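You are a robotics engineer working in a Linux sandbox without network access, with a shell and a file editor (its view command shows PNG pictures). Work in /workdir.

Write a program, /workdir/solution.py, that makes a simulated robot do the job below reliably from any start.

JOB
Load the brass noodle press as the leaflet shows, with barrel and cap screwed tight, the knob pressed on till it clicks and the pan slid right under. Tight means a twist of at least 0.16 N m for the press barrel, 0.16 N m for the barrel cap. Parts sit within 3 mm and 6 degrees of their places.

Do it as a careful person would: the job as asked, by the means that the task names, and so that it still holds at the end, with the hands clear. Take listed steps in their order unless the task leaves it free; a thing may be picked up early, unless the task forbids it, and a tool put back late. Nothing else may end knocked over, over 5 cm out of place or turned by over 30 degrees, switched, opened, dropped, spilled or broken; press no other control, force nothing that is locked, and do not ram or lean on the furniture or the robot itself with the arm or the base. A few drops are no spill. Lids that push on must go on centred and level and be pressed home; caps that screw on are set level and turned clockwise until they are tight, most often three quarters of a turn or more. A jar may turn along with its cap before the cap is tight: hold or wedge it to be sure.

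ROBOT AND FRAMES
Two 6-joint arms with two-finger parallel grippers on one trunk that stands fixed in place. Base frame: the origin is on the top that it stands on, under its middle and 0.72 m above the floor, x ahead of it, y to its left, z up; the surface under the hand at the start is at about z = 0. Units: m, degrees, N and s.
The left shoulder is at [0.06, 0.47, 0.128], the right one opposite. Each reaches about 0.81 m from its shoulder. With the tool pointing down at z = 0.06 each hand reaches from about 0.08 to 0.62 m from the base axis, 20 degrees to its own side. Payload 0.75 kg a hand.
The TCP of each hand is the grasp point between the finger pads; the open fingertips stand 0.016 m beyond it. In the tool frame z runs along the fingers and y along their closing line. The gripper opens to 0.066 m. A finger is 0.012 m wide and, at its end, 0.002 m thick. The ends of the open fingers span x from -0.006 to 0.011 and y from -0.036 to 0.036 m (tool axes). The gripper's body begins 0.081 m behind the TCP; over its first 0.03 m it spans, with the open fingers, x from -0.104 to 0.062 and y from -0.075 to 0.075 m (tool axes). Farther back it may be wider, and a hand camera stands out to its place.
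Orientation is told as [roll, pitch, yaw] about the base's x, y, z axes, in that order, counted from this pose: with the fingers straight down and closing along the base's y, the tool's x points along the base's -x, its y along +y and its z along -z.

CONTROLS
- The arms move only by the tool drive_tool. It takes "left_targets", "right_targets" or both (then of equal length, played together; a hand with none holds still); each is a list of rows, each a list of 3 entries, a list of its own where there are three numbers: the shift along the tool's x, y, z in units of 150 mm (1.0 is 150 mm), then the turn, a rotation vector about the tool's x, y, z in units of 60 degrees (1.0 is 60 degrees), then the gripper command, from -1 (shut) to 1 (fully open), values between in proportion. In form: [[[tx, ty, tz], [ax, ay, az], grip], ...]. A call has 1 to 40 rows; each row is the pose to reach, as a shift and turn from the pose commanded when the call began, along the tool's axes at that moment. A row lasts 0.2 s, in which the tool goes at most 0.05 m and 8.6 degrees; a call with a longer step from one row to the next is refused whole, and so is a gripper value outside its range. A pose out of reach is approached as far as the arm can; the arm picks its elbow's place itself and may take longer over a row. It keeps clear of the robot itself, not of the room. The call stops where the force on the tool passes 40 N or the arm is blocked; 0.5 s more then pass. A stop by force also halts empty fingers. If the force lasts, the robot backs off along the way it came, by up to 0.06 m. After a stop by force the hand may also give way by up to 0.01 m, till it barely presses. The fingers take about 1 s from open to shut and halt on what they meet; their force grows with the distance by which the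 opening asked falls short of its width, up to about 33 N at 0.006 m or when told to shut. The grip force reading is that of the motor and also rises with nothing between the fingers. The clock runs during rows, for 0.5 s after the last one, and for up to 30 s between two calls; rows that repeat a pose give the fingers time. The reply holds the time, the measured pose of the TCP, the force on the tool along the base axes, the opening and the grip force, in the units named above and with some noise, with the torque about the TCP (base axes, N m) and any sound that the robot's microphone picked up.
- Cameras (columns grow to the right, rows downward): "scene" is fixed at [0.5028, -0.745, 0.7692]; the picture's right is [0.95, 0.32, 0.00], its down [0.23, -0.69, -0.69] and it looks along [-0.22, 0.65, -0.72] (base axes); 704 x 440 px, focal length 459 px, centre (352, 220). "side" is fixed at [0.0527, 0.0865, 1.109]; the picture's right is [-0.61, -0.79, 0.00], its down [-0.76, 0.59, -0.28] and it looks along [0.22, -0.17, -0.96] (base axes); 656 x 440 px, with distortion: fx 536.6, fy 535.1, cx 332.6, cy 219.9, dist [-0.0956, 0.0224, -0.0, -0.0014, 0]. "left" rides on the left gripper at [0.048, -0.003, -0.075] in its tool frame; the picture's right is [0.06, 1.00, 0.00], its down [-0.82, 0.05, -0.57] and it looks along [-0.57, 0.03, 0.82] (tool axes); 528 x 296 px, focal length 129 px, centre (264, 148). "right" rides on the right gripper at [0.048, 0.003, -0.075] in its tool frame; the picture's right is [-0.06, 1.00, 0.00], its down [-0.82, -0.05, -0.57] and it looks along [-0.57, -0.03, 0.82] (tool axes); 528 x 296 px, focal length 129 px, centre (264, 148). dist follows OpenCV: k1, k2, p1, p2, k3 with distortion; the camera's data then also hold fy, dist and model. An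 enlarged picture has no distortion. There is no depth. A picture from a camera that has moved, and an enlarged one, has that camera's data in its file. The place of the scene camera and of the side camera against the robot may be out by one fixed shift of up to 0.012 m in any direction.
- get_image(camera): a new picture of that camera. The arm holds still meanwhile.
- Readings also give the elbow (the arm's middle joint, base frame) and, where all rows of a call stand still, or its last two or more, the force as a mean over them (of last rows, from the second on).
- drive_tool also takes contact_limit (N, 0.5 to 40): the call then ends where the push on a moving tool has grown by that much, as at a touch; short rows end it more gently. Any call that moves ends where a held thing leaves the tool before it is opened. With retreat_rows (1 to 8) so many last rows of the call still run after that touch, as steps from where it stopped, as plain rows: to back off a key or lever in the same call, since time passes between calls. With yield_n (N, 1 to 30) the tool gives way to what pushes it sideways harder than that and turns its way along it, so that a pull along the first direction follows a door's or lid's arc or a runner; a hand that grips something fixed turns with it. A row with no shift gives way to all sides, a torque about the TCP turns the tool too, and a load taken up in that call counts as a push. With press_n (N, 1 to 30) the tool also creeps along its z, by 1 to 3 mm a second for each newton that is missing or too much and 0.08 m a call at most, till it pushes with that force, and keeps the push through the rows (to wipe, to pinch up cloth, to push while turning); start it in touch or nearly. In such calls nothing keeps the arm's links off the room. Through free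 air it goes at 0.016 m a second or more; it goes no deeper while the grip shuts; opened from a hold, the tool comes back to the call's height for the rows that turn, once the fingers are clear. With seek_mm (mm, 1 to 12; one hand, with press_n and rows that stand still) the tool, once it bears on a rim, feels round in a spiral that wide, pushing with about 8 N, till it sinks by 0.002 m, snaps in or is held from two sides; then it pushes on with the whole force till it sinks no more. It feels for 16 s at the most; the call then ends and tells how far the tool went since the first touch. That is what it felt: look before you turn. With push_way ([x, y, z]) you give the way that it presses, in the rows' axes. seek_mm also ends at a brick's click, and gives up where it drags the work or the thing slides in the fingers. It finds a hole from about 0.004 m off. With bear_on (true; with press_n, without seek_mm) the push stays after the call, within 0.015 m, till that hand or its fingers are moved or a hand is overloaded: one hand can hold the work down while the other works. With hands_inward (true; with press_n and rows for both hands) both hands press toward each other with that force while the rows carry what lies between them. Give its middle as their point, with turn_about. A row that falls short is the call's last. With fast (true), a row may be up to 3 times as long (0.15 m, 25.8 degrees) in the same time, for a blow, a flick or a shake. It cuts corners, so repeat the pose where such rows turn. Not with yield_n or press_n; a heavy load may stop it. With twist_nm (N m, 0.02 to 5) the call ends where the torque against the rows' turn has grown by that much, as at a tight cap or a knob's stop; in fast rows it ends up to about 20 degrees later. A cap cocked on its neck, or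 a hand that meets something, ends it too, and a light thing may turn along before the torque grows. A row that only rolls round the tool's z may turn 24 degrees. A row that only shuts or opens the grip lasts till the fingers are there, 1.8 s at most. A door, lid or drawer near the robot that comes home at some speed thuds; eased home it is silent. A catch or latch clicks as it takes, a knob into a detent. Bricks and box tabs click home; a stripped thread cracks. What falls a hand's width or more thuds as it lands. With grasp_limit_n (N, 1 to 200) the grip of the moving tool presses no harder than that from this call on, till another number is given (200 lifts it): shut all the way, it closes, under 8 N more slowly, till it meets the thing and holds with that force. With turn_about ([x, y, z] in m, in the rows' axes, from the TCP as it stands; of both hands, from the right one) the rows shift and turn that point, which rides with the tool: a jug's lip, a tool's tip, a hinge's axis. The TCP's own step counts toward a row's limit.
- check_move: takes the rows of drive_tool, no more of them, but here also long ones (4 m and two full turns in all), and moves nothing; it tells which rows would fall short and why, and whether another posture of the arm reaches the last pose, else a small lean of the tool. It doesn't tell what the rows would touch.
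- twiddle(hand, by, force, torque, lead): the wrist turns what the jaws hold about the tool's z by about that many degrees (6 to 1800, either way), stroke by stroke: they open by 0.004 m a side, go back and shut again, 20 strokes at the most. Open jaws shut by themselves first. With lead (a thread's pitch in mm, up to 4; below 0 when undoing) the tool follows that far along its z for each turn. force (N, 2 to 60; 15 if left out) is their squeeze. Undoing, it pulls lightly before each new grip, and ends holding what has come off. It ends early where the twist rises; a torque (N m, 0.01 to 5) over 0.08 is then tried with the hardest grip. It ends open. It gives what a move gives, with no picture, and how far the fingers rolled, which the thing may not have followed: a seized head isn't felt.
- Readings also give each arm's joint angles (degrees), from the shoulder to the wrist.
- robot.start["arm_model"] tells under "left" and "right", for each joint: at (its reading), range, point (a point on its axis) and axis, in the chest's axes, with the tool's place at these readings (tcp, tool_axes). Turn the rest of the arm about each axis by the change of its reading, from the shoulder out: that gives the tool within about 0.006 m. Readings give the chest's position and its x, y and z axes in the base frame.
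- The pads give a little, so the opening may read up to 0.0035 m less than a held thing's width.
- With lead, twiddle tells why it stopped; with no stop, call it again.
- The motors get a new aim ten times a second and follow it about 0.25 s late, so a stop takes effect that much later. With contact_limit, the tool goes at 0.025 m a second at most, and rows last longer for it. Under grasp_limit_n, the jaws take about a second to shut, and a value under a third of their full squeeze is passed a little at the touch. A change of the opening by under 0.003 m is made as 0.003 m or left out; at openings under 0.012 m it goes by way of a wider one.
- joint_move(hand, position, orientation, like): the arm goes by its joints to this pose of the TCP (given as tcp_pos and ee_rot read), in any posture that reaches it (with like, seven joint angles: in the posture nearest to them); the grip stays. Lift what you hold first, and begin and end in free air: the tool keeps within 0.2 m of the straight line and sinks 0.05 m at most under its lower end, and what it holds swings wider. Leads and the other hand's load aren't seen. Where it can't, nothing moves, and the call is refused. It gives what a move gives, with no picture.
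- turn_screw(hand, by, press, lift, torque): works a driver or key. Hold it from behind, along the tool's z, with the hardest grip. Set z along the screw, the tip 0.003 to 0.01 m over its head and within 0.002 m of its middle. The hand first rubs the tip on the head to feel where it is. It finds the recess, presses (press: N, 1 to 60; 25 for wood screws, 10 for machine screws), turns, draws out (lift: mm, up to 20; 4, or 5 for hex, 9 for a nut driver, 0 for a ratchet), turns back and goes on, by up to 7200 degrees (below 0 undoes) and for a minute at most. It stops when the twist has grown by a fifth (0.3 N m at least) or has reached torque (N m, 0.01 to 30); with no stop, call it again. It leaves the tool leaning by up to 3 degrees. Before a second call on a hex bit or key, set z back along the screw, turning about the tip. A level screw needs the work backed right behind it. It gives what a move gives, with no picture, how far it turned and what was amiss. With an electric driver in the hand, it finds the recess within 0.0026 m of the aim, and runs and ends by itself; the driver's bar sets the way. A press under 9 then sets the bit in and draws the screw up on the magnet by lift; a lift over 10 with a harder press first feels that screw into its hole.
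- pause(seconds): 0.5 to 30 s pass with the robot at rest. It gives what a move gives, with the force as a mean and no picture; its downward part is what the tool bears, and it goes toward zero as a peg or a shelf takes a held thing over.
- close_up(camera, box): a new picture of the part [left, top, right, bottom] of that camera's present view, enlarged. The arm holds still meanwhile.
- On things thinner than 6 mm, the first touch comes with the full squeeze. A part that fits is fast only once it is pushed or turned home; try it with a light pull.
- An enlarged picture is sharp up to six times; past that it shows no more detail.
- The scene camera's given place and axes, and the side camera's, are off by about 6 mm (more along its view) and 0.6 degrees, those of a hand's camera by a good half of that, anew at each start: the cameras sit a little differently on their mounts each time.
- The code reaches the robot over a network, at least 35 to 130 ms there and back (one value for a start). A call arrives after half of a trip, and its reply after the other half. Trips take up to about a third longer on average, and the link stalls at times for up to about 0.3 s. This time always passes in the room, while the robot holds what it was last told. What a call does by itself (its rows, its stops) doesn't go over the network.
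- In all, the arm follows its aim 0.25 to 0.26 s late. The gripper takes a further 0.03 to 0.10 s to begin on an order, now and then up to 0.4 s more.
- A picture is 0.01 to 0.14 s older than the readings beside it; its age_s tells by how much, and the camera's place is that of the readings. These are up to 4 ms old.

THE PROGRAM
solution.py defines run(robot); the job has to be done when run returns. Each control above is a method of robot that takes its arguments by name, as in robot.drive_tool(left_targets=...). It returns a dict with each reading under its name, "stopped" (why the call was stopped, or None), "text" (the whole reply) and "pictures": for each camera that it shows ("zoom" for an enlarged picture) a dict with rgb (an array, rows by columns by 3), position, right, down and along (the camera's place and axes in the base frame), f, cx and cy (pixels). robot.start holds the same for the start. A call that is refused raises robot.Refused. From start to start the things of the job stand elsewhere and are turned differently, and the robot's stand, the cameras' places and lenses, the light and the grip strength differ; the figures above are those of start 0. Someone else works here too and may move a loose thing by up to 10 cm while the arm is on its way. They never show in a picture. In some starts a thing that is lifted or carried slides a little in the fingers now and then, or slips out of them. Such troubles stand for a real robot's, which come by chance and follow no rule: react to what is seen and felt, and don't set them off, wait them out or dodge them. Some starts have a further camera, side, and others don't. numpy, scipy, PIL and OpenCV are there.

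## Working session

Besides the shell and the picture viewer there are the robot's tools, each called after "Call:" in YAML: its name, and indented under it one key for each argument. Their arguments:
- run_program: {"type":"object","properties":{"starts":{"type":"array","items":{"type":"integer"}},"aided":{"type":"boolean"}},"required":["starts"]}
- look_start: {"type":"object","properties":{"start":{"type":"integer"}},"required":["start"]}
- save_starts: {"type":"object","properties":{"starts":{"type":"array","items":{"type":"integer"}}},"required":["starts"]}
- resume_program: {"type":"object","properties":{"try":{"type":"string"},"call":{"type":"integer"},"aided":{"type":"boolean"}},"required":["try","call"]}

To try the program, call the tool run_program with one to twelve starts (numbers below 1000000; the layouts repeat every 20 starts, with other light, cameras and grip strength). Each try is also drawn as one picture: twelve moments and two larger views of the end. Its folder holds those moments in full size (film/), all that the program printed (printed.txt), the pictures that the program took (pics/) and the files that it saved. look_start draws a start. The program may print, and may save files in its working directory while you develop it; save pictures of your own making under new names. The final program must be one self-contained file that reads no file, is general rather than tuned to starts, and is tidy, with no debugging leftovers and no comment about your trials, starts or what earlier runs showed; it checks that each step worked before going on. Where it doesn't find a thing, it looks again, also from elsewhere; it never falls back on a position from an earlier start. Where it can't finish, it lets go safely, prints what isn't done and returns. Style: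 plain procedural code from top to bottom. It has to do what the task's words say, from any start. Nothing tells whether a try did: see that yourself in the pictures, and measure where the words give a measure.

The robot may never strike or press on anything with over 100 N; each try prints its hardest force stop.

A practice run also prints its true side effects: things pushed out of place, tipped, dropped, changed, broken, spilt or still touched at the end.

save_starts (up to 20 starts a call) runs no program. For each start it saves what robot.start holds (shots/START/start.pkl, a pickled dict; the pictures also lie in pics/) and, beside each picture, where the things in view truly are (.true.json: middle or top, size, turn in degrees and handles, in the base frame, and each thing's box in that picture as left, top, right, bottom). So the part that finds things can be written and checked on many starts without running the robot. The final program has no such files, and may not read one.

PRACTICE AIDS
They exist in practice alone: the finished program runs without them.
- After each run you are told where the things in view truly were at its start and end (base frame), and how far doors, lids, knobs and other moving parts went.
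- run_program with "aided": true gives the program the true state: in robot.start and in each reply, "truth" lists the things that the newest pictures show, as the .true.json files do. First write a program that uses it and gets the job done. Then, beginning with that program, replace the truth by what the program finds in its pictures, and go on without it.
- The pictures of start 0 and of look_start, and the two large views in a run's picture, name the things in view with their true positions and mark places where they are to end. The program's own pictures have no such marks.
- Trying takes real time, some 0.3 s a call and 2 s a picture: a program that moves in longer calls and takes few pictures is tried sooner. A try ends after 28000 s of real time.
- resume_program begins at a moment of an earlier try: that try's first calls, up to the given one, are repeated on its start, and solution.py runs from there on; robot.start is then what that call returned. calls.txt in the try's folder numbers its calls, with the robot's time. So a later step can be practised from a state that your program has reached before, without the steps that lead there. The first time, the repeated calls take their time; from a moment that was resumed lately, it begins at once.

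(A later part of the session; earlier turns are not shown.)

```bash
cd /workdir && cat src/1_geom.py src/2_shapes.py src/3_vision.py
```

```text
"""Loads the brass noodle press in the leaflet's order: die cup, dough, barrel,
piston, cap, knob, pan.

Everything is found by fitting the outlines of small 3D models to the pictures.
The stand is fixed to the table, so its outline also tells where each hand
truly is. Poses are 4 x 4 matrices in the base frame; lengths are in metres
(model shapes in millimetres) and angles in radians.
"""
from functools import lru_cache

import cv2
import numpy as np
from scipy.optimize import least_squares
from scipy.spatial.transform import Rotation

MM = 0.001
DEG = np.pi / 180
X, Y, Z = range(3)
SPINS = np.arange(0, 360, 15) * DEG


# ---------------------------------------------------------------- poses

def norm(v):
    return np.linalg.norm(v, axis=-1)


def unit(v):
    return v / np.maximum(norm(v), 1e-12)[..., None]


def ramp(value, zero, one):
    return np.clip((value - zero) / (one - zero), 0, 1)


def shift(x, y, z):
    x, y, z = np.broadcast_arrays(x, y, z)
    pose = np.tile(np.eye(4), x.shape + (1, 1))
    pose[..., :3, 3] = np.stack([x, y, z], -1)
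    return pose


def turn(axis, angle):
    i, j = (axis + 1) % 3, (axis + 2) % 3
    pose = np.tile(np.eye(4), np.shape(angle) + (1, 1))
    pose[..., i, i] = pose[..., j, j] = np.cos(angle)
    pose[..., j, i] = np.sin(angle)
    pose[..., i, j] = -np.sin(angle)
    return pose


def from_vector(vector):
    """The pose made of a shift and a rotation vector."""
    pose = shift(*vector[:3])
    pose[:3, :3] = Rotation.from_rotvec(vector[3:]).as_matrix()
    return pose


def to_vector(pose):
    return np.r_[pose[:3, 3], Rotation.from_matrix(pose[:3, :3]).as_rotvec()]


def inv(pose):
    return np.linalg.inv(pose)


def apply(pose, points):
    points = np.asarray(points, float)
    if pose.ndim == 2:
        return points @ pose[:3, :3].T + pose[:3, 3]
    return points @ np.swapaxes(pose[..., :3, :3], -1, -2) + pose[..., None, :3, 3]


def lean_of(pose):
    """The angle between a pose's z axis and the vertical."""
    return np.arccos(np.clip(pose[..., 2, 2], -1, 1))


def heading_of(pose):
    return np.arctan2(pose[..., 1, 0], pose[..., 0, 0])


def levelled(pose):
    """The pose stood upright by the shortest turn about its origin."""
    axis = np.cross(pose[:3, Z], [0, 0, 1.0])
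    out = from_vector(np.r_[0, 0, 0, unit(axis) * lean_of(pose)]) @ pose
    out[:3, 3] = pose[:3, 3]
    return out


def raised(pose, height):
    return shift(0, 0, height) @ pose


DOWN = turn(Y, np.pi)


def hand_pose(x, y, z, heading=0.0, tilt=0.0):
    """Fingers down, then swung by tilt toward the heading."""
    return shift(x, y, z) @ turn(Z, heading) @ turn(Y, -tilt) @ DOWN


# ---------------------------------------------------------------- models

WOOD, BRASS, GREEN, RED, WHITE, SHADED, STEEL, BLACK, ROBOT = range(9)


def loft(rings, paint):
    """A skin of four-sided faces over rings of points, from the bottom up. Each band may have its own paint."""
    points = np.array(rings, float) * MM
    ahead = np.roll(points, -1, 1)
    faces = np.stack([points[:-1], ahead[:-1], ahead[1:], points[1:]], 2).reshape(-1, 4, 3)
    index = np.arange(len(faces)).reshape(len(points) - 1, -1)
    first = 0 if np.allclose(points[0], points[-1]) else 1
    edges = np.concatenate([np.stack([points[first:-1], ahead[first:-1]], 2).reshape(-1, 2, 3),
                            faces[:, [0, 3]]])
    sides = np.concatenate([np.stack([np.roll(index, 1, 0)[first:], index[first:]], 2).reshape(-1, 2),
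                            np.stack([index, np.roll(index, 1, 1)], 2).reshape(-1, 2)])
    normals = unit(np.cross(faces[:, 2] - faces[:, 0], faces[:, 3] - faces[:, 1]))
    sharp = np.sum(normals[sides[:, 0]] * normals[sides[:, 1]], 1) < 0.75
    return dict(faces=faces, normals=normals, paint=(0 * index + np.reshape(paint, (-1, 1))).ravel(),
                edges=edges, sides=sides, sharp=sharp)


def lathe(profile, paint, facets=40):
    """A round body from (radius, height) pairs."""
    angle = np.arange(facets) * 2 * np.pi / facets
    circle = np.c_[np.cos(angle), np.sin(angle)] * (1 + (np.pi / facets) ** 2 / 3)
    return loft([np.c_[r * circle, np.full(facets, z)] for r, z in profile], paint)


def oblong(xs, ys, z, radius=0.0, inset=0.0):
    """A ring of points round a rectangle whose corners have the given radius."""
    steps = np.linspace(0, np.pi / 2, 4) if radius else np.array([np.pi / 4])
    corners = [(xs[1] - radius, ys[1] - radius), (xs[0] + radius, ys[1] - radius),
               (xs[0] + radius, ys[0] + radius), (xs[1] - radius, ys[0] + radius)]
    return np.array([(x + (radius - inset) * np.cos(a), y + (radius - inset) * np.sin(a), z)
                     for k, (x, y) in enumerate(corners) for a in steps + k * np.pi / 2])


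def solid(rings, paint):
    """A loft with both ends closed."""
    ends = [np.tile(np.mean(ring, 0), (len(ring), 1)) for ring in (rings[0], rings[-1])]
    return loft([ends[0], *rings, ends[1]], paint)


def block(xs, ys, zs, paint, radius=0.0):
    """A box, its edges rounded by the given radius."""
    bevel = np.array([(0, 0.99), (0.29, 0.29), (1, 0)] if radius else [(0, 0)]) * radius
    levels = [(zs[0] + rise, inset) for rise, inset in bevel]
    levels += [(zs[1] - rise, inset) for rise, inset in bevel[::-1]]
    return solid([oblong(xs, ys, z, radius, inset) for z, inset in levels], paint)


def join(*bodies):
    first = np.cumsum([0] + [len(body["faces"]) for body in bodies])
    whole = {key: np.concatenate([body[key] for body in bodies]) for key in bodies[0]}
    whole["sides"] = np.concatenate([body["sides"] + n for body, n in zip(bodies, first)])
    return whole


def size_of(body):
    return norm(np.ptp(body["faces"], axis=(0, 1)))


def moved(body, pose):
    return dict(body, faces=apply(pose, body["faces"]), edges=apply(pose, body["edges"]),
                normals=body["normals"] @ pose[:3, :3].T)


# Sections of a finger in the tool frame: z, x from, x to, thickness.
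FINGER = np.array([(-70, -20, 29, 26), (-46, -14, 29, 24), (-38, -12, 22, 22),
                   (-25, -8.7, 16, 18.8), (15.3, -2.1, 7.5, 1.9)])


def fingers(opening, sections=FINGER, paint=ROBOT):
    gap = opening / MM / 2
    return join(*[solid([oblong((x0, x1), sorted((side * gap, side * (gap + thick))), z)
                         for z, x0, x1, thick in sections], paint) for side in (1, -1)])


# Each thing's origin is in the middle of its foot. The pan goes into the stand along +x.
SHAPES = {
    "stand": join(
        block((-42, 42), (-70, 70), (74, 90), WOOD),
        block((-85, 62), (-78, 78), (0, 14), WOOD, 2),
        block((-40, 40), (46, 63.6), (12, 76), WOOD, 2),
        block((-40, 40), (-63.6, -46), (12, 76), WOOD, 2),
        block((46.5, 58.5), (-46, 46), (12, 34), WOOD, 2),
        lathe([(20.1, 90), (23.5, 90), (23.5, 96.5), (23, 97), (20.6, 97), (20.1, 96.5), (20.1, 90)], BRASS)),
    "die cup": lathe([(0, 0), (18.4, 0), (19, 0.6), (19, 16.3), (18.3, 17), (17.3, 17),
                      (17.3, 2), (0, 2)], BRASS),
    "dough": lathe([(0, 0), (12.6, 0), (15, 2.4), (15, 42.4), (12.6, 44.8), (0, 44.8)], GREEN),
    "barrel": lathe([(24.7, 0), (27.4, 0), (28.1, 0.7), (28.1, 13.7), (27.4, 14.4), (22.9, 14.4),
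                     (22.9, 79), (21.9, 80), (21, 80), (20.5, 8), (24.7, 8), (24.7, 0)], BRASS),
    "piston": join(lathe([(0, 0), (18.5, 0), (18.9, 0.4), (18.9, 10.7), (0, 10.7)], [SHADED] * 3 + [WHITE]),
                   lathe([(0, 9), (4.9, 9), (4.9, 86.5), (3.4, 88), (0, 88)], STEEL, 20)),
    "cap": lathe([(5.6, 11.5), (24, 11.5), (24, 0), (27.8, 0), (27.8, 14.4), (25.8, 16.4),
                  (5.6, 16.4), (5.6, 11.5)], BRASS),
    "knob": lathe([(0, 0), (14, 0), (12, 12.2), (20.2, 16.2), (21, 17.2), (21, 25.8), (20.2, 26.9),
                   (15.6, 30.6), (14, 31), (0, 31)], RED),
    "pan": join(solid([oblong((-50, 50), (-43, 43), z, 9, inset)
                       for z, inset in [(0, 1), (1, 0), (40, 0), (40, 1.6), (2, 1.6)]], STEEL),
                block((-98.5, -50), (-6, 6), (18.5, 37.5), BLACK)),
    "leaflet": block((0, 3), (-210, 210), (0, 305), WHITE),
    "saucer": lathe([(0, 0), (40, 0), (42, 5), (41, 6), (0, 6)], WHITE),
    "colander": lathe([(0, 0), (55, 0), (50, 18), (76, 40), (98, 75), (112, 122), (118, 125), (110, 125),
                       (96, 75), (74, 42), (48, 20), (0, 20)], STEEL, 28),
}

# The holes in a cup's closed end: their radius, the heights of the end's two faces, and (radius, count) of each circle.
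HOLES = {"die cup": (2, (0, 2), [(0, 1), (6.5, 6), (12.5, 10)]), "cap": (5.6, (11.5, 16.4), [(0, 1)])}

# The leans (degrees) at which a thing can rest on the table, the likeliest first.
LEANS = {"die cup": (0, 90, 180), "dough": (0, 90), "barrel": (94.6, 0, 180), "piston": (0, 100.5),
         "cap": (0, 90, 180), "knob": (0, 90, 67, 180), "pan": (0,), "leaflet": (30,), "saucer": (0,), "colander": (0,)}


def middle_of(name):
    points = SHAPES[name]["faces"].reshape(-1, 3)
    return np.array([0, 0, points[:, Z].max() / 2])


def end_for_end(name, pose):
    """A part's pose with its two ends swapped."""
    return pose @ shift(*2 * middle_of(name)) @ DOWN


def at_rest(name, place, lean, heading=0.0, floor=0.0):
    """The pose of a thing resting on a level floor with its middle over a place."""
    pose = shift(*place[:2], 0) @ turn(Z, heading) @ turn(Y, lean * DEG) @ shift(*-middle_of(name))
    return raised(pose, floor - apply(pose, SHAPES[name]["faces"])[..., Z].min())


# ---------------------------------------------------------------- pictures

def told_pose(picture):
    """The camera's pose as the picture tells it: x right, y down, z along."""
    pose = shift(*picture["position"])
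    left, _, right = np.linalg.svd(np.c_[picture["right"], picture["down"], picture["along"]])
    pose[:3, :3] = left @ right
    return pose


def view_of(picture, pose, cast_of_camera, covers=()):
    """A picture made ready for fitting. Covers are (body, pose) pairs in front of the scene."""
    rgb = cv2.GaussianBlur(picture["rgb"].astype(np.float32), (0, 0), 0.7) * cast_of_camera
    return dict(pose=pose, f=picture["f"], centre=np.array([picture["cx"], picture["cy"]]),
                size=np.array(rgb.shape[1::-1]), rgb=rgb, covers=list(covers), maps={})


def pixels(view, points):
    """Pixels of points given in the camera's frame."""
    return view["centre"] + view["f"] * points[..., :2] / np.maximum(points[..., 2:], 1e-3)


def project(view, points):
    return pixels(view, apply(inv(view["pose"]), points))


def rays(view, spots):
    return np.concatenate([(spots - view["centre"]) / view["f"], np.ones(spots.shape[:-1] + (1,))], -1)


def at_height(view, spot, height):
    """Where the ray through a pixel comes down to the given height."""
    eye, way = view["pose"][:3, 3], view["pose"][:3, :3] @ rays(view, np.asarray(spot, float))
    return eye + way * (height - eye[Z]) / min(way[Z], -1e-3)


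def sample(image, spots):
    spots = (spots - 0.5).astype(np.float32)
    return cv2.remap(image, spots[..., 0], spots[..., 1], cv2.INTER_LINEAR, borderMode=cv2.BORDER_REPLICATE)


def colour_cast(picture):
    """Gains that give the table top its usual beige in this camera."""
    view = view_of(picture, told_pose(picture), np.float32(1))
    grid = np.stack(np.meshgrid(np.linspace(0.05, 0.4, 36), np.linspace(-0.4, 0.4, 81), [0.0]), -1)
    spots = project(view, grid.reshape(-1, 3))
    colours = sample(view["rgb"], spots[np.all((spots > 0) & (spots < view["size"]), 1)][None])[0]
    colours = colours[colours[:, 1] >= np.percentile(colours[:, 1], 60)]
    ratios = np.median(colours / colours[:, 1:2], 0)
    return np.clip(np.array([1.055, 1, 0.825]) / ratios, 0.85, 1.18).astype(np.float32)


def paint_map(view, paint):
    """For each pixel, from 0 to 1, how much it looks like the given paint."""
    if not view["maps"]:
        logs = np.log(view["rgb"] + 20)
        red, yellow, light = logs[..., 0] - logs[..., 1], logs[..., 1] - logs[..., 2], logs[..., 1]
        table = (ramp(abs(red - 0.05), 0.12, 0.06) * ramp(abs(yellow - 0.2), 0.25, 0.12)
                 * ramp(light, 4.2, 4.7)).astype(np.float32) + 1e-4

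        def around(image):
            small = [cv2.GaussianBlur(cv2.resize(layer, None, fx=0.125, fy=0.125, interpolation=cv2.INTER_AREA),
                                      (0, 0), 5) for layer in (image * table, table)]
            return cv2.resize(small[0] / small[1], tuple(map(int, view["size"])))

        warmth = cv2.GaussianBlur(red + yellow, (0, 0), 0.8)
        paler, lighter = around(warmth) - warmth, light - around(light)
        maps = {
            WOOD: ramp(red, 0.15, 0.26) * ramp(red, 0.85, 0.72) * ramp(yellow - 2.8 * red, 0.15, -0.1),
            BRASS: ramp(yellow + 0.5 * np.clip(lighter, -0.5, 0.2), 0.3, 0.6) * ramp(red, 0.09, 0.17)
            * ramp(yellow - 2.4 * red, -0.1, 0.2),
            GREEN: ramp(red, -0.12, -0.28) * ramp(yellow, 0.2, 0.4),
            RED: ramp(red - 0.3 * yellow, 0.1, 0.6),
            WHITE: ramp(paler + 0.15 * np.clip(lighter, -0.3, 0.2), 0.02, 0.08) * ramp(lighter, -0.6, -0.25),
            STEEL: np.maximum(ramp(paler, 0.02, 0.08), ramp(lighter, -0.15, -0.6)),
            BLACK: ramp(lighter, -0.55, -0.95) * ramp(abs(red - 0.04), 0.22, 0.14),
        }
        maps[SHADED] = 1 - maps[WHITE]
        view["maps"] = {key: value.astype(np.float32) for key, value in maps.items()}
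    return view["maps"][paint]


# ---------------------------------------------------------------- outlines

def cast(body, ways):
    """Depth and face (or -1) that rays from the origin meet first."""
    height = np.sum(body["normals"] * body["faces"][:, 0], 1)
    front = np.flatnonzero(height < 0)
    walls = np.cross(body["faces"][front], np.roll(body["faces"][front], -1, 1)).astype(np.float32)
    inside = np.ones((len(ways), len(front)), bool)
    for k in range(4):
        inside &= ways.astype(np.float32) @ walls[:, k].T <= 1e-12
    ray, face = np.nonzero(inside)
    face = front[face]
    depths = height[face] / np.minimum(np.sum(ways[ray] * body["normals"][face], 1), -1e-9)
    order = np.argsort(-depths)
    depth, met = np.full(len(ways), np.inf), np.full(len(ways), -1)
    depth[ray[order]], met[ray[order]] = depths[order], face[order]
    return depth, met


def outline(view, body, pose, others=()):
    """Points along the body's visible edges, with their outward normals in the picture."""
    into = inv(view["pose"])
    seen = moved(body, into @ pose)
    facing = np.sum(seen["normals"] * seen["faces"][:, 0], 1) < 0
    first, second = facing[seen["sides"]].T
    use = ((first != second) | (first & second & seen["sharp"])) & (seen["edges"][..., Z].min(1) > 0.012)
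    edges, faces = seen["edges"][use], np.where(first, *seen["sides"].T)[use]
    ends = pixels(view, edges)
    lengths = np.minimum(norm(ends[:, 1] - ends[:, 0]), 900)
    step = np.clip(lengths.sum() / 400, 2, 6)
    along = np.arange(step / 2, lengths.sum() - 1e-6, step)
    k = np.searchsorted(np.cumsum(lengths), along)
    points = edges[k, 1] - (edges[k, 1] - edges[k, 0]) * ((np.cumsum(lengths)[k] - along) / lengths[k])[:, None]
    spots = pixels(view, points)
    normals = unit(ends[k, 1] - ends[k, 0]) @ np.array([[0, 1], [-1, 0]])
    inward = pixels(view, points + 1e-4 * unit(seen["faces"][faces[k]].mean(1) - points)) - spots
    normals *= np.where(np.sum(inward * normals, 1) > 0, -1, 1)[:, None]
    within = np.all((spots > 3) & (spots < view["size"] - 3), 1)
    points, spots, normals = points[within], spots[within], normals[within]
    scene = join(seen, *[moved(other, into @ place) for other, place in [*others, *view["covers"]]])
    depth, met = cast(scene, rays(view, np.concatenate([spots + side * normals for side in (0.05, -1.5, 2.5)])))
    depth, met = depth.reshape(3, -1), met.reshape(3, -1)
    paint = np.where(met < 0, -1, scene["paint"][met])
    clear = ((depth[0] > points[:, Z] - 0.0007) & (depth[2] > points[:, Z] - 0.004)
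             & (met[1] >= 0) & (met[1] < len(facing)))
    return dict(points=apply(inv(into @ pose), points[clear]), spots=spots[clear], normals=normals[clear],
                inner=paint[1][clear], border=(paint[1] != paint[2])[clear])


def find_edges(view, line, reach):
    """For each outline point, the offset (pixels) and strength of the likeliest edge near it."""
    step = 0.5 if reach < 12 else 1.0
    side = int(3 / step)
    offsets = step * np.arange(-int(reach / step) - side - 1, int(reach / step) + side + 2)
    spots = line["spots"][:, None] + line["normals"][:, None] * offsets[:, None]
    across = line["normals"][:, None] @ np.array([[0, 1], [-1, 0]])
    colour = sum(sample(view["rgb"], spots + k * across) for k in (-1.3, 0, 1.3)) / 3
    slope = norm(np.gradient(colour, step, axis=1)) / np.sqrt(colour.mean(2) + 20)
    likeness = np.zeros(slope.shape)
    for paint in np.unique(line["inner"]):
        likeness[line["inner"] == paint] = sample(paint_map(view, paint), spots[line["inner"] == paint])
    total = np.cumsum(likeness, 1)
    i = np.arange(side + 1, len(offsets) - side - 1)
    drop = (total[:, i - 1] - total[:, i - 1 - side] - total[:, i + side] + total[:, i]) / side
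    faint = np.isin(line["inner"], (WHITE, SHADED, STEEL))[:, None]
    worth = np.where(line["border"][:, None], np.clip(1.5 * drop, 0.3 * faint, 1), 0.4 if reach < 5 else 0)
    strength = worth * np.minimum(np.sqrt(slope[:, i]), 2) * ramp(slope[:, i], 0.1, 0.4)
    strength *= (slope[:, i] >= slope[:, i - 1]) & (slope[:, i] > slope[:, i + 1])
    best = np.argmax(strength * np.exp(-0.5 * (offsets[i] / reach) ** 2), 1)
    row, k = np.arange(len(best)), i[best]
    before, peak, after = slope[row, k - 1], slope[row, k], slope[row, k + 1]
    between = np.clip(0.5 * (before - after) / np.minimum(before - 2 * peak + after, -1e-6), -1, 1)
    return offsets[k] + step * between, np.minimum(strength[row, best], 1)


def fit(views, body, pose, spread, reach, others=(), pivot=None):
    """Moves a body from the given pose until its outline lies on the pictures' edges.

    Spread is how far the pose may be off (three shifts and three turns, in the frame
    of the pivot) and reach how far from its edges the outline may begin. The result's
    score is the share of the outline that found an edge.
    """
    middle = apply(pose, body["faces"].mean((0, 1)))
    pivot = shift(*middle) if pivot is None else pivot
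    frame, axes = shift(*pivot[:3, 3]), np.kron(np.eye(2), pivot[:3, :3])
    prior, change = axes @ np.diag(np.asarray(spread, float) ** -2) @ axes.T, np.zeros(6)
    scales = [view["f"] / norm(middle - view["pose"][:3, 3]) for view in views]
    stages = int(max(np.log(reach * max(scales) / 2.5), 0) / np.log(1.5)) + 3
    place, known, agree = pose, prior, np.zeros(0)
    for stage in range(stages):
        marks = []
        for view, scale in zip(views, scales):
            line = outline(view, body, place, others)
            if len(line["spots"]) >= 8:
                width = float(np.clip(reach * scale / 1.5 ** max(stage - 1, 0), 2.5, 60))
                marks.append((view, line, width, *find_edges(view, line, width)))
        if not marks:
            return dict(pose=pose, score=0.0, count=0, known=prior)
        for _ in range(3):
            known, pull, agree = prior.copy(), -prior @ change, []
            for view, line, width, offset, strength in marks:
                points = apply(place, line["points"])
                near = apply(inv(view["pose"]), points)
                miss = offset + np.sum((line["spots"] - pixels(view, near)) * line["normals"], 1)
                way = np.c_[line["normals"], -np.sum(line["normals"] * near[:, :2], 1) / near[:, Z]]
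                way = way * view["f"] / near[:, 2:] @ view["pose"][:3, :3].T
                slopes = np.c_[way, np.cross(points - frame[:3, 3] - change[:3], way)]
                weight = strength / (1 + (miss / (0.3 * width)) ** 2) / (0.6 * width) ** 2
                known += slopes.T @ (slopes * weight[:, None])
                pull += slopes.T @ (weight * miss)
                agree.append((ramp(abs(miss), 2.0, 0.8) * ramp(strength, 0.05, 0.3))[line["border"]])
            change += np.linalg.solve(known, pull)
            place = frame @ from_vector(change) @ inv(frame) @ pose
    agree = np.concatenate(agree)
    return dict(pose=place, score=agree.sum() / (len(agree) + 5), count=len(agree), known=known)


def holes_seen(view, name, pose):
    """The share of the rims of a cup's holes that lie on edges of the view, at the best spin of the cup."""
    radius, faces, circles = HOLES[name]
    into = inv(view["pose"]) @ pose
    height = faces[int(inv(into)[Z, 3] > faces[0] * MM)]
    holes = np.concatenate([turn(Z, np.arange(count) * 2 * np.pi / count) @ shift(ring * MM, 0, height * MM)
                            for ring, count in circles])
    rims = (holes[:, None] @ turn(Z, SPINS) @ shift(radius * MM, 0, 0)).reshape(-1, 4, 4)
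    rims = into @ turn(Z, np.arange(0, 180, 4) * DEG)[:, None] @ rims
    points = rims[..., :3, 3]
    depth = cast(moved(SHAPES[name], into), (points / points[..., 2:]).reshape(-1, 3))[0].reshape(points.shape[:2])
    light = np.log(view["rgb"] + 20)
    across, along = [norm(sample(light, pixels(view, points + step)) - sample(light, pixels(view, points - step)))
                     for step in (0.0006 * rims[..., :3, X], 0.0006 * rims[..., :3, Y])]
    return np.mean((depth > points[..., Z] - 0.001) * (across - along) / (across + along + 0.1), 1).max()


def right_way_round(views, name, pose):
    """A part's pose, turned end for end if the views clearly show its holes at the other end."""
    if name not in HOLES:
        return pose
    own, other = [max(holes_seen(view, name, end) for view in views) for end in (pose, end_for_end(name, pose))]
    return end_for_end(name, pose) if other > own + 0.13 else pose


def silhouette(view, body, pose, paint=None):
    """A mask of the pixels that the body, or its faces of one paint, would cover."""
    mask = np.zeros(view["size"][::-1], np.uint8)
    faces = apply(inv(view["pose"]) @ pose, body["faces"].reshape(-1, 3)).reshape(-1, 4, 3)
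    use = (faces[..., Z].min(1) > 0.005) & (paint is None or body["paint"] == paint)
    for corners in np.clip(pixels(view, faces[use]) - 0.5, -4000, 4000):
        cv2.fillConvexPoly(mask, np.round(corners * 8).astype(np.int32), 1, shift=3)
    return mask


def open_part(view, others):
    """A mask of the pixels that neither the covers nor the other bodies take up."""
    taken = np.zeros(view["size"][::-1], np.uint8)
    for body, pose in [*view["covers"], *others]:
        taken |= silhouette(view, body, pose)
    return 1 - cv2.dilate(taken, np.ones((3, 3), np.uint8))


def paint_match(view, body, pose, reach, usable):
    """Compares the body's silhouette with the picture's paints, for each shift within reach.

    Returns the matches (1 at best), the pixel to which each takes the body's
    middle, and the share of the silhouette that is in plain view.
    """
    centre, size = apply(pose, body["faces"].mean((0, 1))), size_of(body)
    depth = max(apply(inv(view["pose"]), centre)[Z], 0.02)
    spot, zoom = project(view, centre), min(44 * depth / (size * view["f"]), 2)
    margin = int(np.clip(reach * view["f"] * zoom / depth, 1, 50))
    patch = dict(view, f=view["f"] * zoom, centre=(view["centre"] - spot) * zoom + 50, size=np.array([100, 100]))
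    grid = np.stack(np.meshgrid(*[np.arange(-margin, 100 + margin) - 49.5] * 2), -1) / zoom + spot
    seen = sample(usable, grid) * np.all((grid > 0) & (grid < view["size"]), -1)
    if not seen.any():
        return np.zeros((1, 1)), spot[None, None], 0.0
    paints = np.setdiff1d(body["paint"], SHADED)
    shapes = [silhouette(patch, body, pose, paint) for paint in paints]
    maps = [sample(paint_map(view, paint), grid) for paint in paints]
    whole = silhouette(patch, body, pose)
    halo = cv2.dilate(whole, np.ones((7, 7), np.uint8)) - whole
    pairs = [*zip(maps, shapes), (1 - np.max(maps, 0), halo)]
    matches = sum(cv2.matchTemplate(np.float32(seen * (2 * image - 1)), np.float32(shape), cv2.TM_CCORR)
                  for image, shape in pairs) / (sum(shape.sum() for _, shape in pairs) + 1)
    share = np.sum(seen[margin:-margin, margin:-margin] * whole) / (whole.sum() + 1)
    return matches, grid[50:-49, 50:-49] - 0.5 / zoom, share


def slide(view, body, pose, reach, usable):
    """Shifts a body over the table to its best match with the picture's paints."""
    for step in (reach, reach / 3):
        matches, spots, _ = paint_match(view, body, pose, step, usable)
        best, centre = np.unravel_index(np.argmax(matches), matches.shape), apply(pose, body["faces"].mean((0, 1)))
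        if matches[best] > 0:
            pose = shift(*(at_height(view, spots[best], centre[Z]) - centre)) @ pose
    return pose, float(matches[best])


def within_reach(places):
    return (places[..., X] > -0.06) & (places[..., X] < 0.75) & (abs(places[..., Y]) < 0.65)


def patches(view, paint, usable, height):
    """Place and width of each patch of a paint, were it at the given height."""
    mask = cv2.morphologyEx(np.uint8(paint_map(view, paint) * usable > 0.5), cv2.MORPH_OPEN, np.ones((3, 3), np.uint8))
    _, _, stats, centres = cv2.connectedComponentsWithStats(mask)
    found = []
    for area, centre in zip(stats[1:, cv2.CC_STAT_AREA], centres[1:] + 0.5):
        place = at_height(view, centre, height)
        if within_reach(place):
            depth = apply(inv(view["pose"]), place)[Z]
            found.append((place, np.sqrt(area / norm(rays(view, centre))) * depth / view["f"]))
    return found
```

```bash
cd /workdir && cat src/4_arm.py src/5_room.py
```

```text
# ---------------------------------------------------------------- arms

SIDE = {"left": 1, "right": -1}
UPPER_ARM, FOREARM, HAND_LENGTH, ELBOW_KINK = 0.30594, 0.3, 0.1998, np.arctan2(0.06, 0.3)
LOWEST = np.array([-150, -90, 17, -150, 14, -170]) * DEG
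HIGHEST = np.array([150, 62, 160, 150, 122, 170]) * DEG
FRICTION = np.array([0.16, 0.8, 0.5, 0.12, 0.24, 0.13]) * DEG
STIFFNESS = np.array([43, 265, 227, 10, 37, 10.4])
OPEN = 0.066
PAD = np.array([0.0027, 0, 0.009])


class Setback(Exception):
    """A step did not go as planned."""


def links(arm, joints):
    """The frames of forearm (at the elbow) and tool."""
    swing, shoulder, elbow, twist, bend, roll = np.moveaxis(joints, -1, 0)
    forearm = (shift(*arm["shoulder"]) @ turn(Z, swing) @ turn(Y, shoulder + ELBOW_KINK)
               @ shift(0, 0, UPPER_ARM) @ turn(Y, elbow - ELBOW_KINK))
    return forearm, (forearm @ shift(0, 0, FOREARM) @ turn(Z, twist) @ turn(Y, bend)
                     @ turn(Z, roll) @ shift(0, 0, HAND_LENGTH))


def tool_at(arm, joints):
    return links(arm, joints)[1]


def joints_for(arm, tool):
    """The joint angles that give a tool pose; beyond reach, those of the stretched arm."""
    wrist = tool[..., :3, 3] - tool[..., :3, Z] * HAND_LENGTH - arm["shoulder"]
    swing = np.arctan2(wrist[..., Y], wrist[..., X])
    elbow = np.arccos(np.clip((norm(wrist) ** 2 - UPPER_ARM ** 2 - FOREARM ** 2) / (2 * UPPER_ARM * FOREARM), -1, 1))
    shoulder = (np.arctan2(norm(wrist[..., :2]), wrist[..., Z])
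                - np.arctan2(FOREARM * np.sin(elbow), UPPER_ARM + FOREARM * np.cos(elbow)))
    rest = turn(Y, -shoulder - elbow) @ turn(Z, -swing) @ tool
    return np.stack([swing, shoulder - ELBOW_KINK, elbow + ELBOW_KINK, np.arctan2(rest[..., 1, 2], rest[..., 0, 2]),
                     lean_of(rest), np.arctan2(rest[..., 2, 1], -rest[..., 2, 0])], -1)


def slack(arm, joints):
    """How far the joints stay from the ends of their useful ranges; below 0 is out of reach."""
    read = joints - arm["offsets"]
    margin = np.minimum(read - LOWEST, HIGHEST - read)
    margin[..., 2] = np.minimum(margin[..., 2], joints[..., 2] - LOWEST[2])
    return margin.min(-1)


def read_pose(reply, hand):
    angles = Rotation.from_euler("xyz", reply[hand + "_ee_rot"], degrees=True)
    return from_vector(np.r_[reply[hand + "_tcp_pos"], angles.as_rotvec()]) @ DOWN


def new_arm(robot, hand):
    start = robot.start
    shoulder = np.add(start["arm_model"][hand]["point"][1], start["chest position"])
    picture = start["pictures"][hand]
    arm = dict(robot=robot, hand=hand, shoulder=shoulder, offsets=np.zeros(6), mount=np.eye(4),
               camera=inv(read_pose(start, hand)) @ told_pose(picture), cast=colour_cast(picture),
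               sightings=[], tips=None, way=np.zeros(6), drift=np.zeros(6), asked=OPEN, held=None, gripped=0.0,
               command=None)
    take_readings(arm, start)
    return arm


def take_readings(arm, reply):
    arm["read"] = joints_for(arm, read_pose(reply, arm["hand"]))
    arm["opening"], arm["force"] = reply[arm["hand"] + "_grip_width"], np.array(reply[arm["hand"] + "_ft_force"])


def true_joints(arm):
    return arm["read"] + arm["offsets"]


def true_tool(arm):
    return tool_at(arm, true_joints(arm))


def lead(arm, joints, way):
    """How far the command must lie beyond the joints, against gravity and friction."""
    forearm = -0.46 * DEG * np.sin(joints[1] + joints[2])
    sag = np.array([0, forearm - 1.25 * DEG * np.sin(joints[1] + ELBOW_KINK), forearm, 0, 0, 0])
    return sag + arm["drift"] + FRICTION * way


def guess_command(arm):
    """After a call that set the command by itself, takes it to be what holds the arm here."""
    arm["way"] = np.zeros(6)
    arm["command"] = arm["read"] + lead(arm, arm["read"], arm["way"])


def reset_command(arm):
    """In free air, gives the arm a known command at the place where it is."""
    arm["drift"] = np.zeros(6)
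    guess_command(arm)
    pose = tool_at(arm, arm["command"])
    angles = Rotation.from_matrix((pose @ DOWN)[:3, :3]).as_euler("xyz", degrees=True)
    take_readings(arm, arm["robot"].joint_move(hand=arm["hand"], position=pose[:3, 3].tolist(),
                                               orientation=angles.tolist()))


def has_lost(arm):
    return arm["held"] is not None and arm["opening"] < 0.6 * arm["gripped"]


def drive(arm, commands, **options):
    """Plays commanded joint angles, one row each, and returns the last reply."""
    for first in range(0, len(commands), 40):
        rows, part = [], commands[first:first + 40]
        for pose in inv(tool_at(arm, arm["command"])) @ tool_at(arm, np.array(part)):
            vector = to_vector(pose)
            rows.append([(vector[:3] / 0.15).tolist(), (vector[3:] / (60 * DEG)).tolist(),
                         float(2 * arm["asked"] / OPEN - 1)])
        reply = arm["robot"].drive_tool(**{arm["hand"] + "_targets": rows}, **options)
        take_readings(arm, reply)
        arm["command"] = part[-1]
        # To keep clear of itself the robot cuts commands short; the joints then lag with no force to show for it.
        lag = abs(arm["command"] - arm["read"] - lead(arm, arm["read"], 0))[1:3].max()
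        if reply["stopped"] or (norm(arm["force"]) < 9 and (lag > 2 * DEG or "out of reach" in reply["text"])):
            guess_command(arm)
        if reply["stopped"]:
            break
    if has_lost(arm):
        raise Setback(f"the {arm['held'][0]} slipped out of the fingers")
    return reply


def steps_between(arm, first, last, stride):
    """Joint angles from first (left out) to last, with the tool moving by stride at most."""
    count = 1
    while True:
        path = first + np.linspace(0, 1, count + 1)[:, None] * (last - first)
        poses = tool_at(arm, path)
        moves = np.array([to_vector(step) for step in inv(poses[:-1]) @ poses[1:]])
        excess = max(norm(moves[:, :3]).max() / stride, norm(moves[:, 3:]).max() / (7.5 * DEG))
        if excess <= 1:
            return list(path[1:])
        count = max(count + 1, int(count * excess))


def follow(arm, path, stride=0.04, free=True, **options):
    """Moves through true joint angles. In free air it also learns how the joints trail."""
    commands, before, begin = [arm["command"]], arm["read"], arm["read"]
    for joints in np.array(path) - arm["offsets"]:
        moving = abs(joints - before) > 0.02 * DEG
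        arm["way"] = np.where(moving, np.sign(joints - before), 0.5 * arm["way"])
        command = joints + lead(arm, joints, arm["way"])
        taut = before + lead(arm, before, arm["way"])
        if norm(joints - before) > 3 * DEG and norm(taut - commands[-1]) > 0.7 * DEG:
            commands += steps_between(arm, commands[-1], taut, 0.04)
        commands += steps_between(arm, commands[-1], command, stride if len(commands) > 1 else max(stride, 0.025))
        before = joints
    reply = drive(arm, commands[1:], **options)
    if reply["stopped"] and free:
        raise Setback(f"the {arm['hand']} arm was stopped: {reply['stopped']}")
    short = np.where(moving, joints - arm["read"], 0)
    if free and abs(short).max() > 2 * DEG and norm(arm["force"]) < 9:
        guess_command(arm)
        reply = follow(arm, [path[-1]], stride, False)
    elif free:
        arm["drift"] = np.clip(arm["drift"] + 0.4 * short, -0.8 * DEG, 0.8 * DEG)
    return reply


def straight(arm, goal, begin=None):
    """True joint angles along the straight line from the tool's pose to the goal."""
    begin = true_tool(arm) if begin is None else begin
    vector = to_vector(inv(begin) @ goal)
    count = int(max(norm(vector[:3]) / 0.015, norm(vector[3:]) / (5 * DEG))) + 1
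    return joints_for(arm, np.array([begin @ from_vector(vector * (k + 1) / count) for k in range(count)]))


def go_straight(arm, goal, stride=0.025, **options):
    return follow(arm, straight(arm, goal), stride, **options)


def steer(arm, move, point):
    """Shifts the command for a point of the tool. The wrist, which sticks least, makes the level part."""
    joints, tool = true_joints(arm), true_tool(arm)
    wrist = apply(tool, [0, 0, -HAND_LENGTH])
    lever = apply(tool, point) - wrist
    swing = np.array([-move[Y], move[X], 0]) / lever[Z]
    swung = shift(*wrist) @ from_vector(np.r_[0, 0, move[Z] - np.cross(swing, lever)[Z], swing]) @ shift(*-wrist) @ tool
    step, before = joints_for(arm, swung) - joints, arm["way"]
    arm["way"] = np.where((abs(step) > 0.1 * DEG) & [0, 1, 1, 0, 0, 0] & (move[Z] < 0), np.sign(step), before)
    return drive(arm, [arm["command"] + step + 0.6 * FRICTION * (arm["way"] - before)])


def creep(arm, goal, point, gate=0.0, step=0.002, give=0.006):
    """Lowers a point of the tool in short steps to where the goal has it. Returns the height left.

    The point is kept on the goal's vertical, the more strictly the nearer it comes to the
    gate's height over the goal. The descent ends where the tool, bearing on something, falls
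    behind by about give.
    """
    target, behind, waits = apply(goal, point), 0.0, 0
    while True:
        off = apply(true_tool(arm), point) - target
        if off[Z] < 0.0007 or behind > give * np.interp(arm["force"][Z], (4, 7, 18), (3, 1, 0)):
            return off[Z]
        astray = norm(off[:2]) > 0.0008 + 0.3 * abs(off[Z] - gate) and off[Z] > gate - 0.002 and waits < 4
        waits = waits + 1 if astray else 0
        down = 0.0 if astray else min(max(step, 0.3 * abs(off[Z] - gate)), 3 * step, max(off[Z], 0.0012))
        gain = 0.4 + 0.5 * ramp(norm(off[:2]), 0.0007, 0.002) if off[Z] > gate - 0.002 else 0.3
        if steer(arm, np.r_[-gain * off[:2], -down], point)["stopped"]:
            raise Setback(f"the {arm['hand']} hand ran into something")
        behind = max(behind + down - (off[Z] + target[Z] - apply(true_tool(arm), point)[Z]), -0.002)


def make_up(arm, goal):
    """Adds to the command most of what the joints fall short of a pose."""
    short = joints_for(arm, goal) - true_joints(arm)
    drive(arm, steps_between(arm, arm["command"], arm["command"] + 0.75 * short, 0.02))


def close_in(arm, goal):
    """Goes to a pose in free air, as exactly as the joints allow."""
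    go_straight(arm, goal, 0.012)
    for _ in range(4):
        if norm(true_tool(arm)[:3, 3] - goal[:3, 3]) > 0.0015:
            make_up(arm, goal)


def push(arm, joints, force):
    """Sets the command so far beyond true joint angles that the pads, if held there, push with a force."""
    pads = apply(tool_at(arm, joints + 1e-4 * np.eye(7, 6)), [PAD])[:, 0]
    command = joints - arm["offsets"] + lead(arm, joints, 0) + (pads[:6] - pads[6]) / 1e-4 @ force / STIFFNESS
    arm["way"] = np.zeros(6)
    return drive(arm, steps_between(arm, arm["command"], command, 0.02) + [command])


def relax(arm):
    """Takes back whatever the arm is pushing with."""
    push(arm, true_joints(arm), np.zeros(3))


def roll(arm, angle):
    """Turns the last joint alone. Returns the twist that it then bears."""
    count = int(abs(angle) / (20 * DEG)) + 1
    reply = drive(arm, [arm["command"] + np.eye(6)[5] * angle * (k + 1) / count for k in range(count)])
    if reply["stopped"]:
        raise Setback(f"the {arm['hand']} wrist was stopped: {reply['stopped']}")
    return 0.5 * (reply[arm["hand"] + "_moment"][Z] + STIFFNESS[5] * (arm["command"] - arm["read"])[5])


def set_grip(arm, opening, force=200):
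    """Opens or shuts the fingers with the arm at rest."""
    arm["asked"] = float(np.clip(opening, 0, OPEN))
    return drive(arm, [arm["command"]] * 2, grasp_limit_n=force)


# ---------------------------------------------------------------- keeping clear

def rod(radius, low, high):
    return (-radius, radius, -radius, radius, low, high, radius)


# Hulls are boxes (x from, to, y from, to, z from, to) with upright edges rounded by a radius.
HULLS = {
    "stand": [(-42, 42, -70, 70, 74, 90, 0), (-85, 62, -78, 78, 0, 14, 0), (-40, 40, 46, 64, 0, 90, 0),
              (-40, 40, -64, -46, 0, 90, 0), (-15, 15, -105, 105, 0, 9, 0), rod(23.5, 90, 97)],
    "die cup": [rod(19, 0, 17)],
    "dough": [rod(15, 0, 45)],
    "barrel": [rod(28, 0, 14.4), rod(23, 0, 80)],
    "piston": [rod(19, 0, 11), rod(5, 0, 88)],
    "cap": [rod(28, 0, 16.4)],
    "knob": [rod(14, 0, 15), rod(21, 15, 31)],
    "pan": [(-50, 50, -43, 43, 0, 40, 9), (-99, -50, -6, 6, 18, 38, 0)],
    "leaflet": [(0, 120, -210, 210, 0, 306, 0)],
    "saucer": [rod(43, 0, 6)],
    "colander": [rod(85, 0, 45), rod(105, 0, 80), rod(122, 80, 125), rod(150, 115, 127)],
    "pole": [rod(20, 0, 900)],
    "pole foot": [rod(50, 0, 43), (-36, 36, -36, 36, 0, 58, 4), rod(32, 0, 98)],
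    "arm base": [rod(105, 0, 25), rod(70, 0, 170)],
    "forearm": [rod(45, -60, 340)],
    "hand": [(-9, 16, -40, 40, -25, 16, 0), (-20, 29, -48, 48, -81, -25, 0), (-31, 64, -76, 76, -120, -68, 20),
             (-115, 0, -28, 28, -155, -92, 0), rod(42, -240, -110)],
}
POLE = shift(0, 0, 0.09) @ turn(Y, -16 * DEG)


def hand_balls(opening):
    """Balls (x, y, z, radius) that fill the gripper, in the tool frame."""
    balls = [(x, y, -90, 19) for x in (-12, 12) for y in range(-57, 58, 19)]
    balls += [(50, 0, -79, 14), (34, 0, -94, 12), (-38, 0, -128, 20), (-60, 0, -128, 20)]
    balls += [(x, y, z, 16) for x, z in [(-76, -136), (-87, -124), (-98, -112)] for y in (-11, 11)]
    balls += [(0, 0, z, 42) for z in (-130, -165, -200)]
    for z in np.linspace(14.3, -70, 13):
        low, high, thick = (np.interp(z, FINGER[:, 0], column) for column in FINGER.T[1:])
        balls += [(x, side * (opening / MM / 2 + y), z, 1) for x in np.linspace(low + 1, high - 1, 3)
                  for y in (1, thick - 1) for side in (1, -1)]
    return np.array(balls) * MM


def skin(name, spacing):
    """Points spread over a thing's edges."""
    edges = SHAPES[name]["edges"]
    points = (edges[:, 0] + np.linspace(0, 1, 25)[:, None, None] * (edges[:, 1] - edges[:, 0])).reshape(-1, 3)
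    return points[np.unique(np.round(points / spacing), axis=0, return_index=True)[1]]


def distance_to(points, name, pose):
    """The distance of points from a thing's hull, below 0 inside it."""
    local, nearest = apply(inv(pose), points) / MM, np.inf
    for *spans, radius in HULLS[name]:
        low, high = np.reshape(spans, (3, 2)).T
        beyond = abs(local - (low + high) / 2) - (high - low) / 2 + [radius, radius, 0]
        across = norm(np.maximum(beyond[..., :2], 0)) + np.minimum(beyond[..., :2].max(-1), 0) - radius
        both = np.stack([across, beyond[..., Z]], -1)
        nearest = np.minimum(nearest, norm(np.maximum(both, 0)) + np.minimum(both.max(-1), 0))
    return nearest * MM


def least_gap(points, things):
    return min(distance_to(points, *thing).min() for thing in things)


def obstacles(world, skip=()):
    fixed = [("pole", POLE), ("pole foot", np.eye(4))]
    fixed += [("arm base", shift(*arm["shoulder"][:2], 0)) for arm in world["arms"].values()]
    return fixed + [(name, pose) for name, pose in world["things"].items() if name not in skip]


def other_arm(world, arm):
    return next(other for other in world["arms"].values() if other is not arm)


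def clearance(world, arm, joints, balls, skip=()):
    """For each set of true joint angles, the least gap between arm and room."""
    forearm, tool = links(arm, np.atleast_2d(joints))
    points = np.concatenate([apply(tool, balls[:, :3]), apply(forearm, np.outer([0.1, 0.17, 0.24], [0, 0, 1]))], 1)
    radii = np.r_[balls[:, 3], [0.04] * 3]
    gaps = points[..., Z] + 0.006 * (radii < 0.002)
    other = other_arm(world, arm)
    for name, pose in [*obstacles(world, skip), *zip(("forearm", "hand"), links(other, true_joints(other)))]:
        near = norm(points - pose[:3, 3]).min(1) < norm(np.abs(HULLS[name]).max(0)[:6].reshape(3, 2).max(1)) * MM + 0.1
        gaps[near] = np.minimum(gaps[near], distance_to(points[near], name, pose))
    return np.minimum((gaps - radii).min(1), 0.05)


def arm_balls(arm):
    """The balls of the hand, and points on what it holds as balls of no size."""
    points = apply(arm["held"][1], skin(arm["held"][0], 0.012)) if arm["held"] else np.zeros((0, 3))
    return np.concatenate([hand_balls(arm["opening"]), np.pad(points, [(0, 0), (0, 1)])])


def find_route(world, arm, ends, wide):
    """The shortest free route between two sets of true joint angles, over a cloud of waypoints; or None.

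    Away from the ends it keeps a gap as wide as given to everything.
    """
    balls, random = arm_balls(arm), np.random.default_rng(int(wide / MM))
    gaps, spots = clearance(world, arm, ends, balls), tool_at(arm, ends)[:, :3, 3]

    def free(joints):
        away = norm(tool_at(arm, joints)[:, None, :3, 3] - spots)
        return clearance(world, arm, joints, balls) > np.minimum((gaps - 0.002 + 4 * wide * away).min(1), wide)

    def passable(first, last):
        path = np.array(steps_between(arm, first, last, 0.012))
        return all(free(path[k::4]).all() for k in (2, 0, 1, 3) if k < len(path))

    @lru_cache(None)
    def linked(i, j):
        return i == j or passable(points[i], points[j])

    if passable(*ends):
        return ends[1:]
    shares = np.clip(random.uniform(-0.7, 1.7, (240, 1)) + np.eye(6)[5] * random.normal(0, 0.4, (240, 1)), 0, 1)
    sideways = 0.6 + 2 * norm(spots[1] - spots[0])
    offsets = random.normal((0, 0, 0.9), (sideways, sideways, 0.6), (240, 3)) * random.uniform(0.02, 0.16, (240, 1))
    points = joints_for(arm, shift(*offsets.T) @ tool_at(arm, ends[0] + shares * (ends[1] - ends[0])))
    points = np.concatenate([ends, points[(slack(arm, points) > 0) & free(points)]])
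    lengths = norm((points[:, None] - points) * [1, 1, 1, 0.6, 0.6, 0.2]) + 0.05 * (1 - np.eye(len(points)))
    order = np.argsort(lengths[0, :, None] + lengths + lengths[1], axis=None)
    for i, j in zip(*np.unravel_index(order, lengths.shape)):
        if linked.cache_info().misses < 600 and linked(0, i) and linked(j, 1) and linked(i, j):
            return points[[k for k in dict.fromkeys((i, j, 1)) if k != 0]]
    return None


def travel(world, arm, goal):
    """Moves the tool to a pose through free air."""
    ends = np.array([true_joints(arm), joints_for(arm, goal)])
    if slack(arm, ends[1]) < -2 * DEG:
        raise Setback(f"the {arm['hand']} arm cannot reach the place")
    for wide in (0.025, 0.018, 0.013, 0.009):
        route = find_route(world, arm, ends, wide)
        if route is not None:
            return follow(arm, route, 0.045 if arm["held"] is None else 0.035)
    raise Setback(f"the {arm['hand']} arm has no free way")


def parking(arm):
    return hand_pose(0.24, 0.48 * SIDE[arm["hand"]], 0.3)


def is_parked(arm):
    return norm(true_tool(arm)[:3, 3] - parking(arm)[:3, 3]) < 0.05


def park(world, arm):
    if not is_parked(arm):
        travel(world, arm, parking(arm))


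def park_both(world):
    """Parks the hands, the one farther from the stand first."""
    stand = world["things"]["stand"][:2, 3]
    for arm in sorted(world["arms"].values(), key=lambda arm: -norm(true_tool(arm)[:2, 3] - stand)):
        park(world, arm)
```

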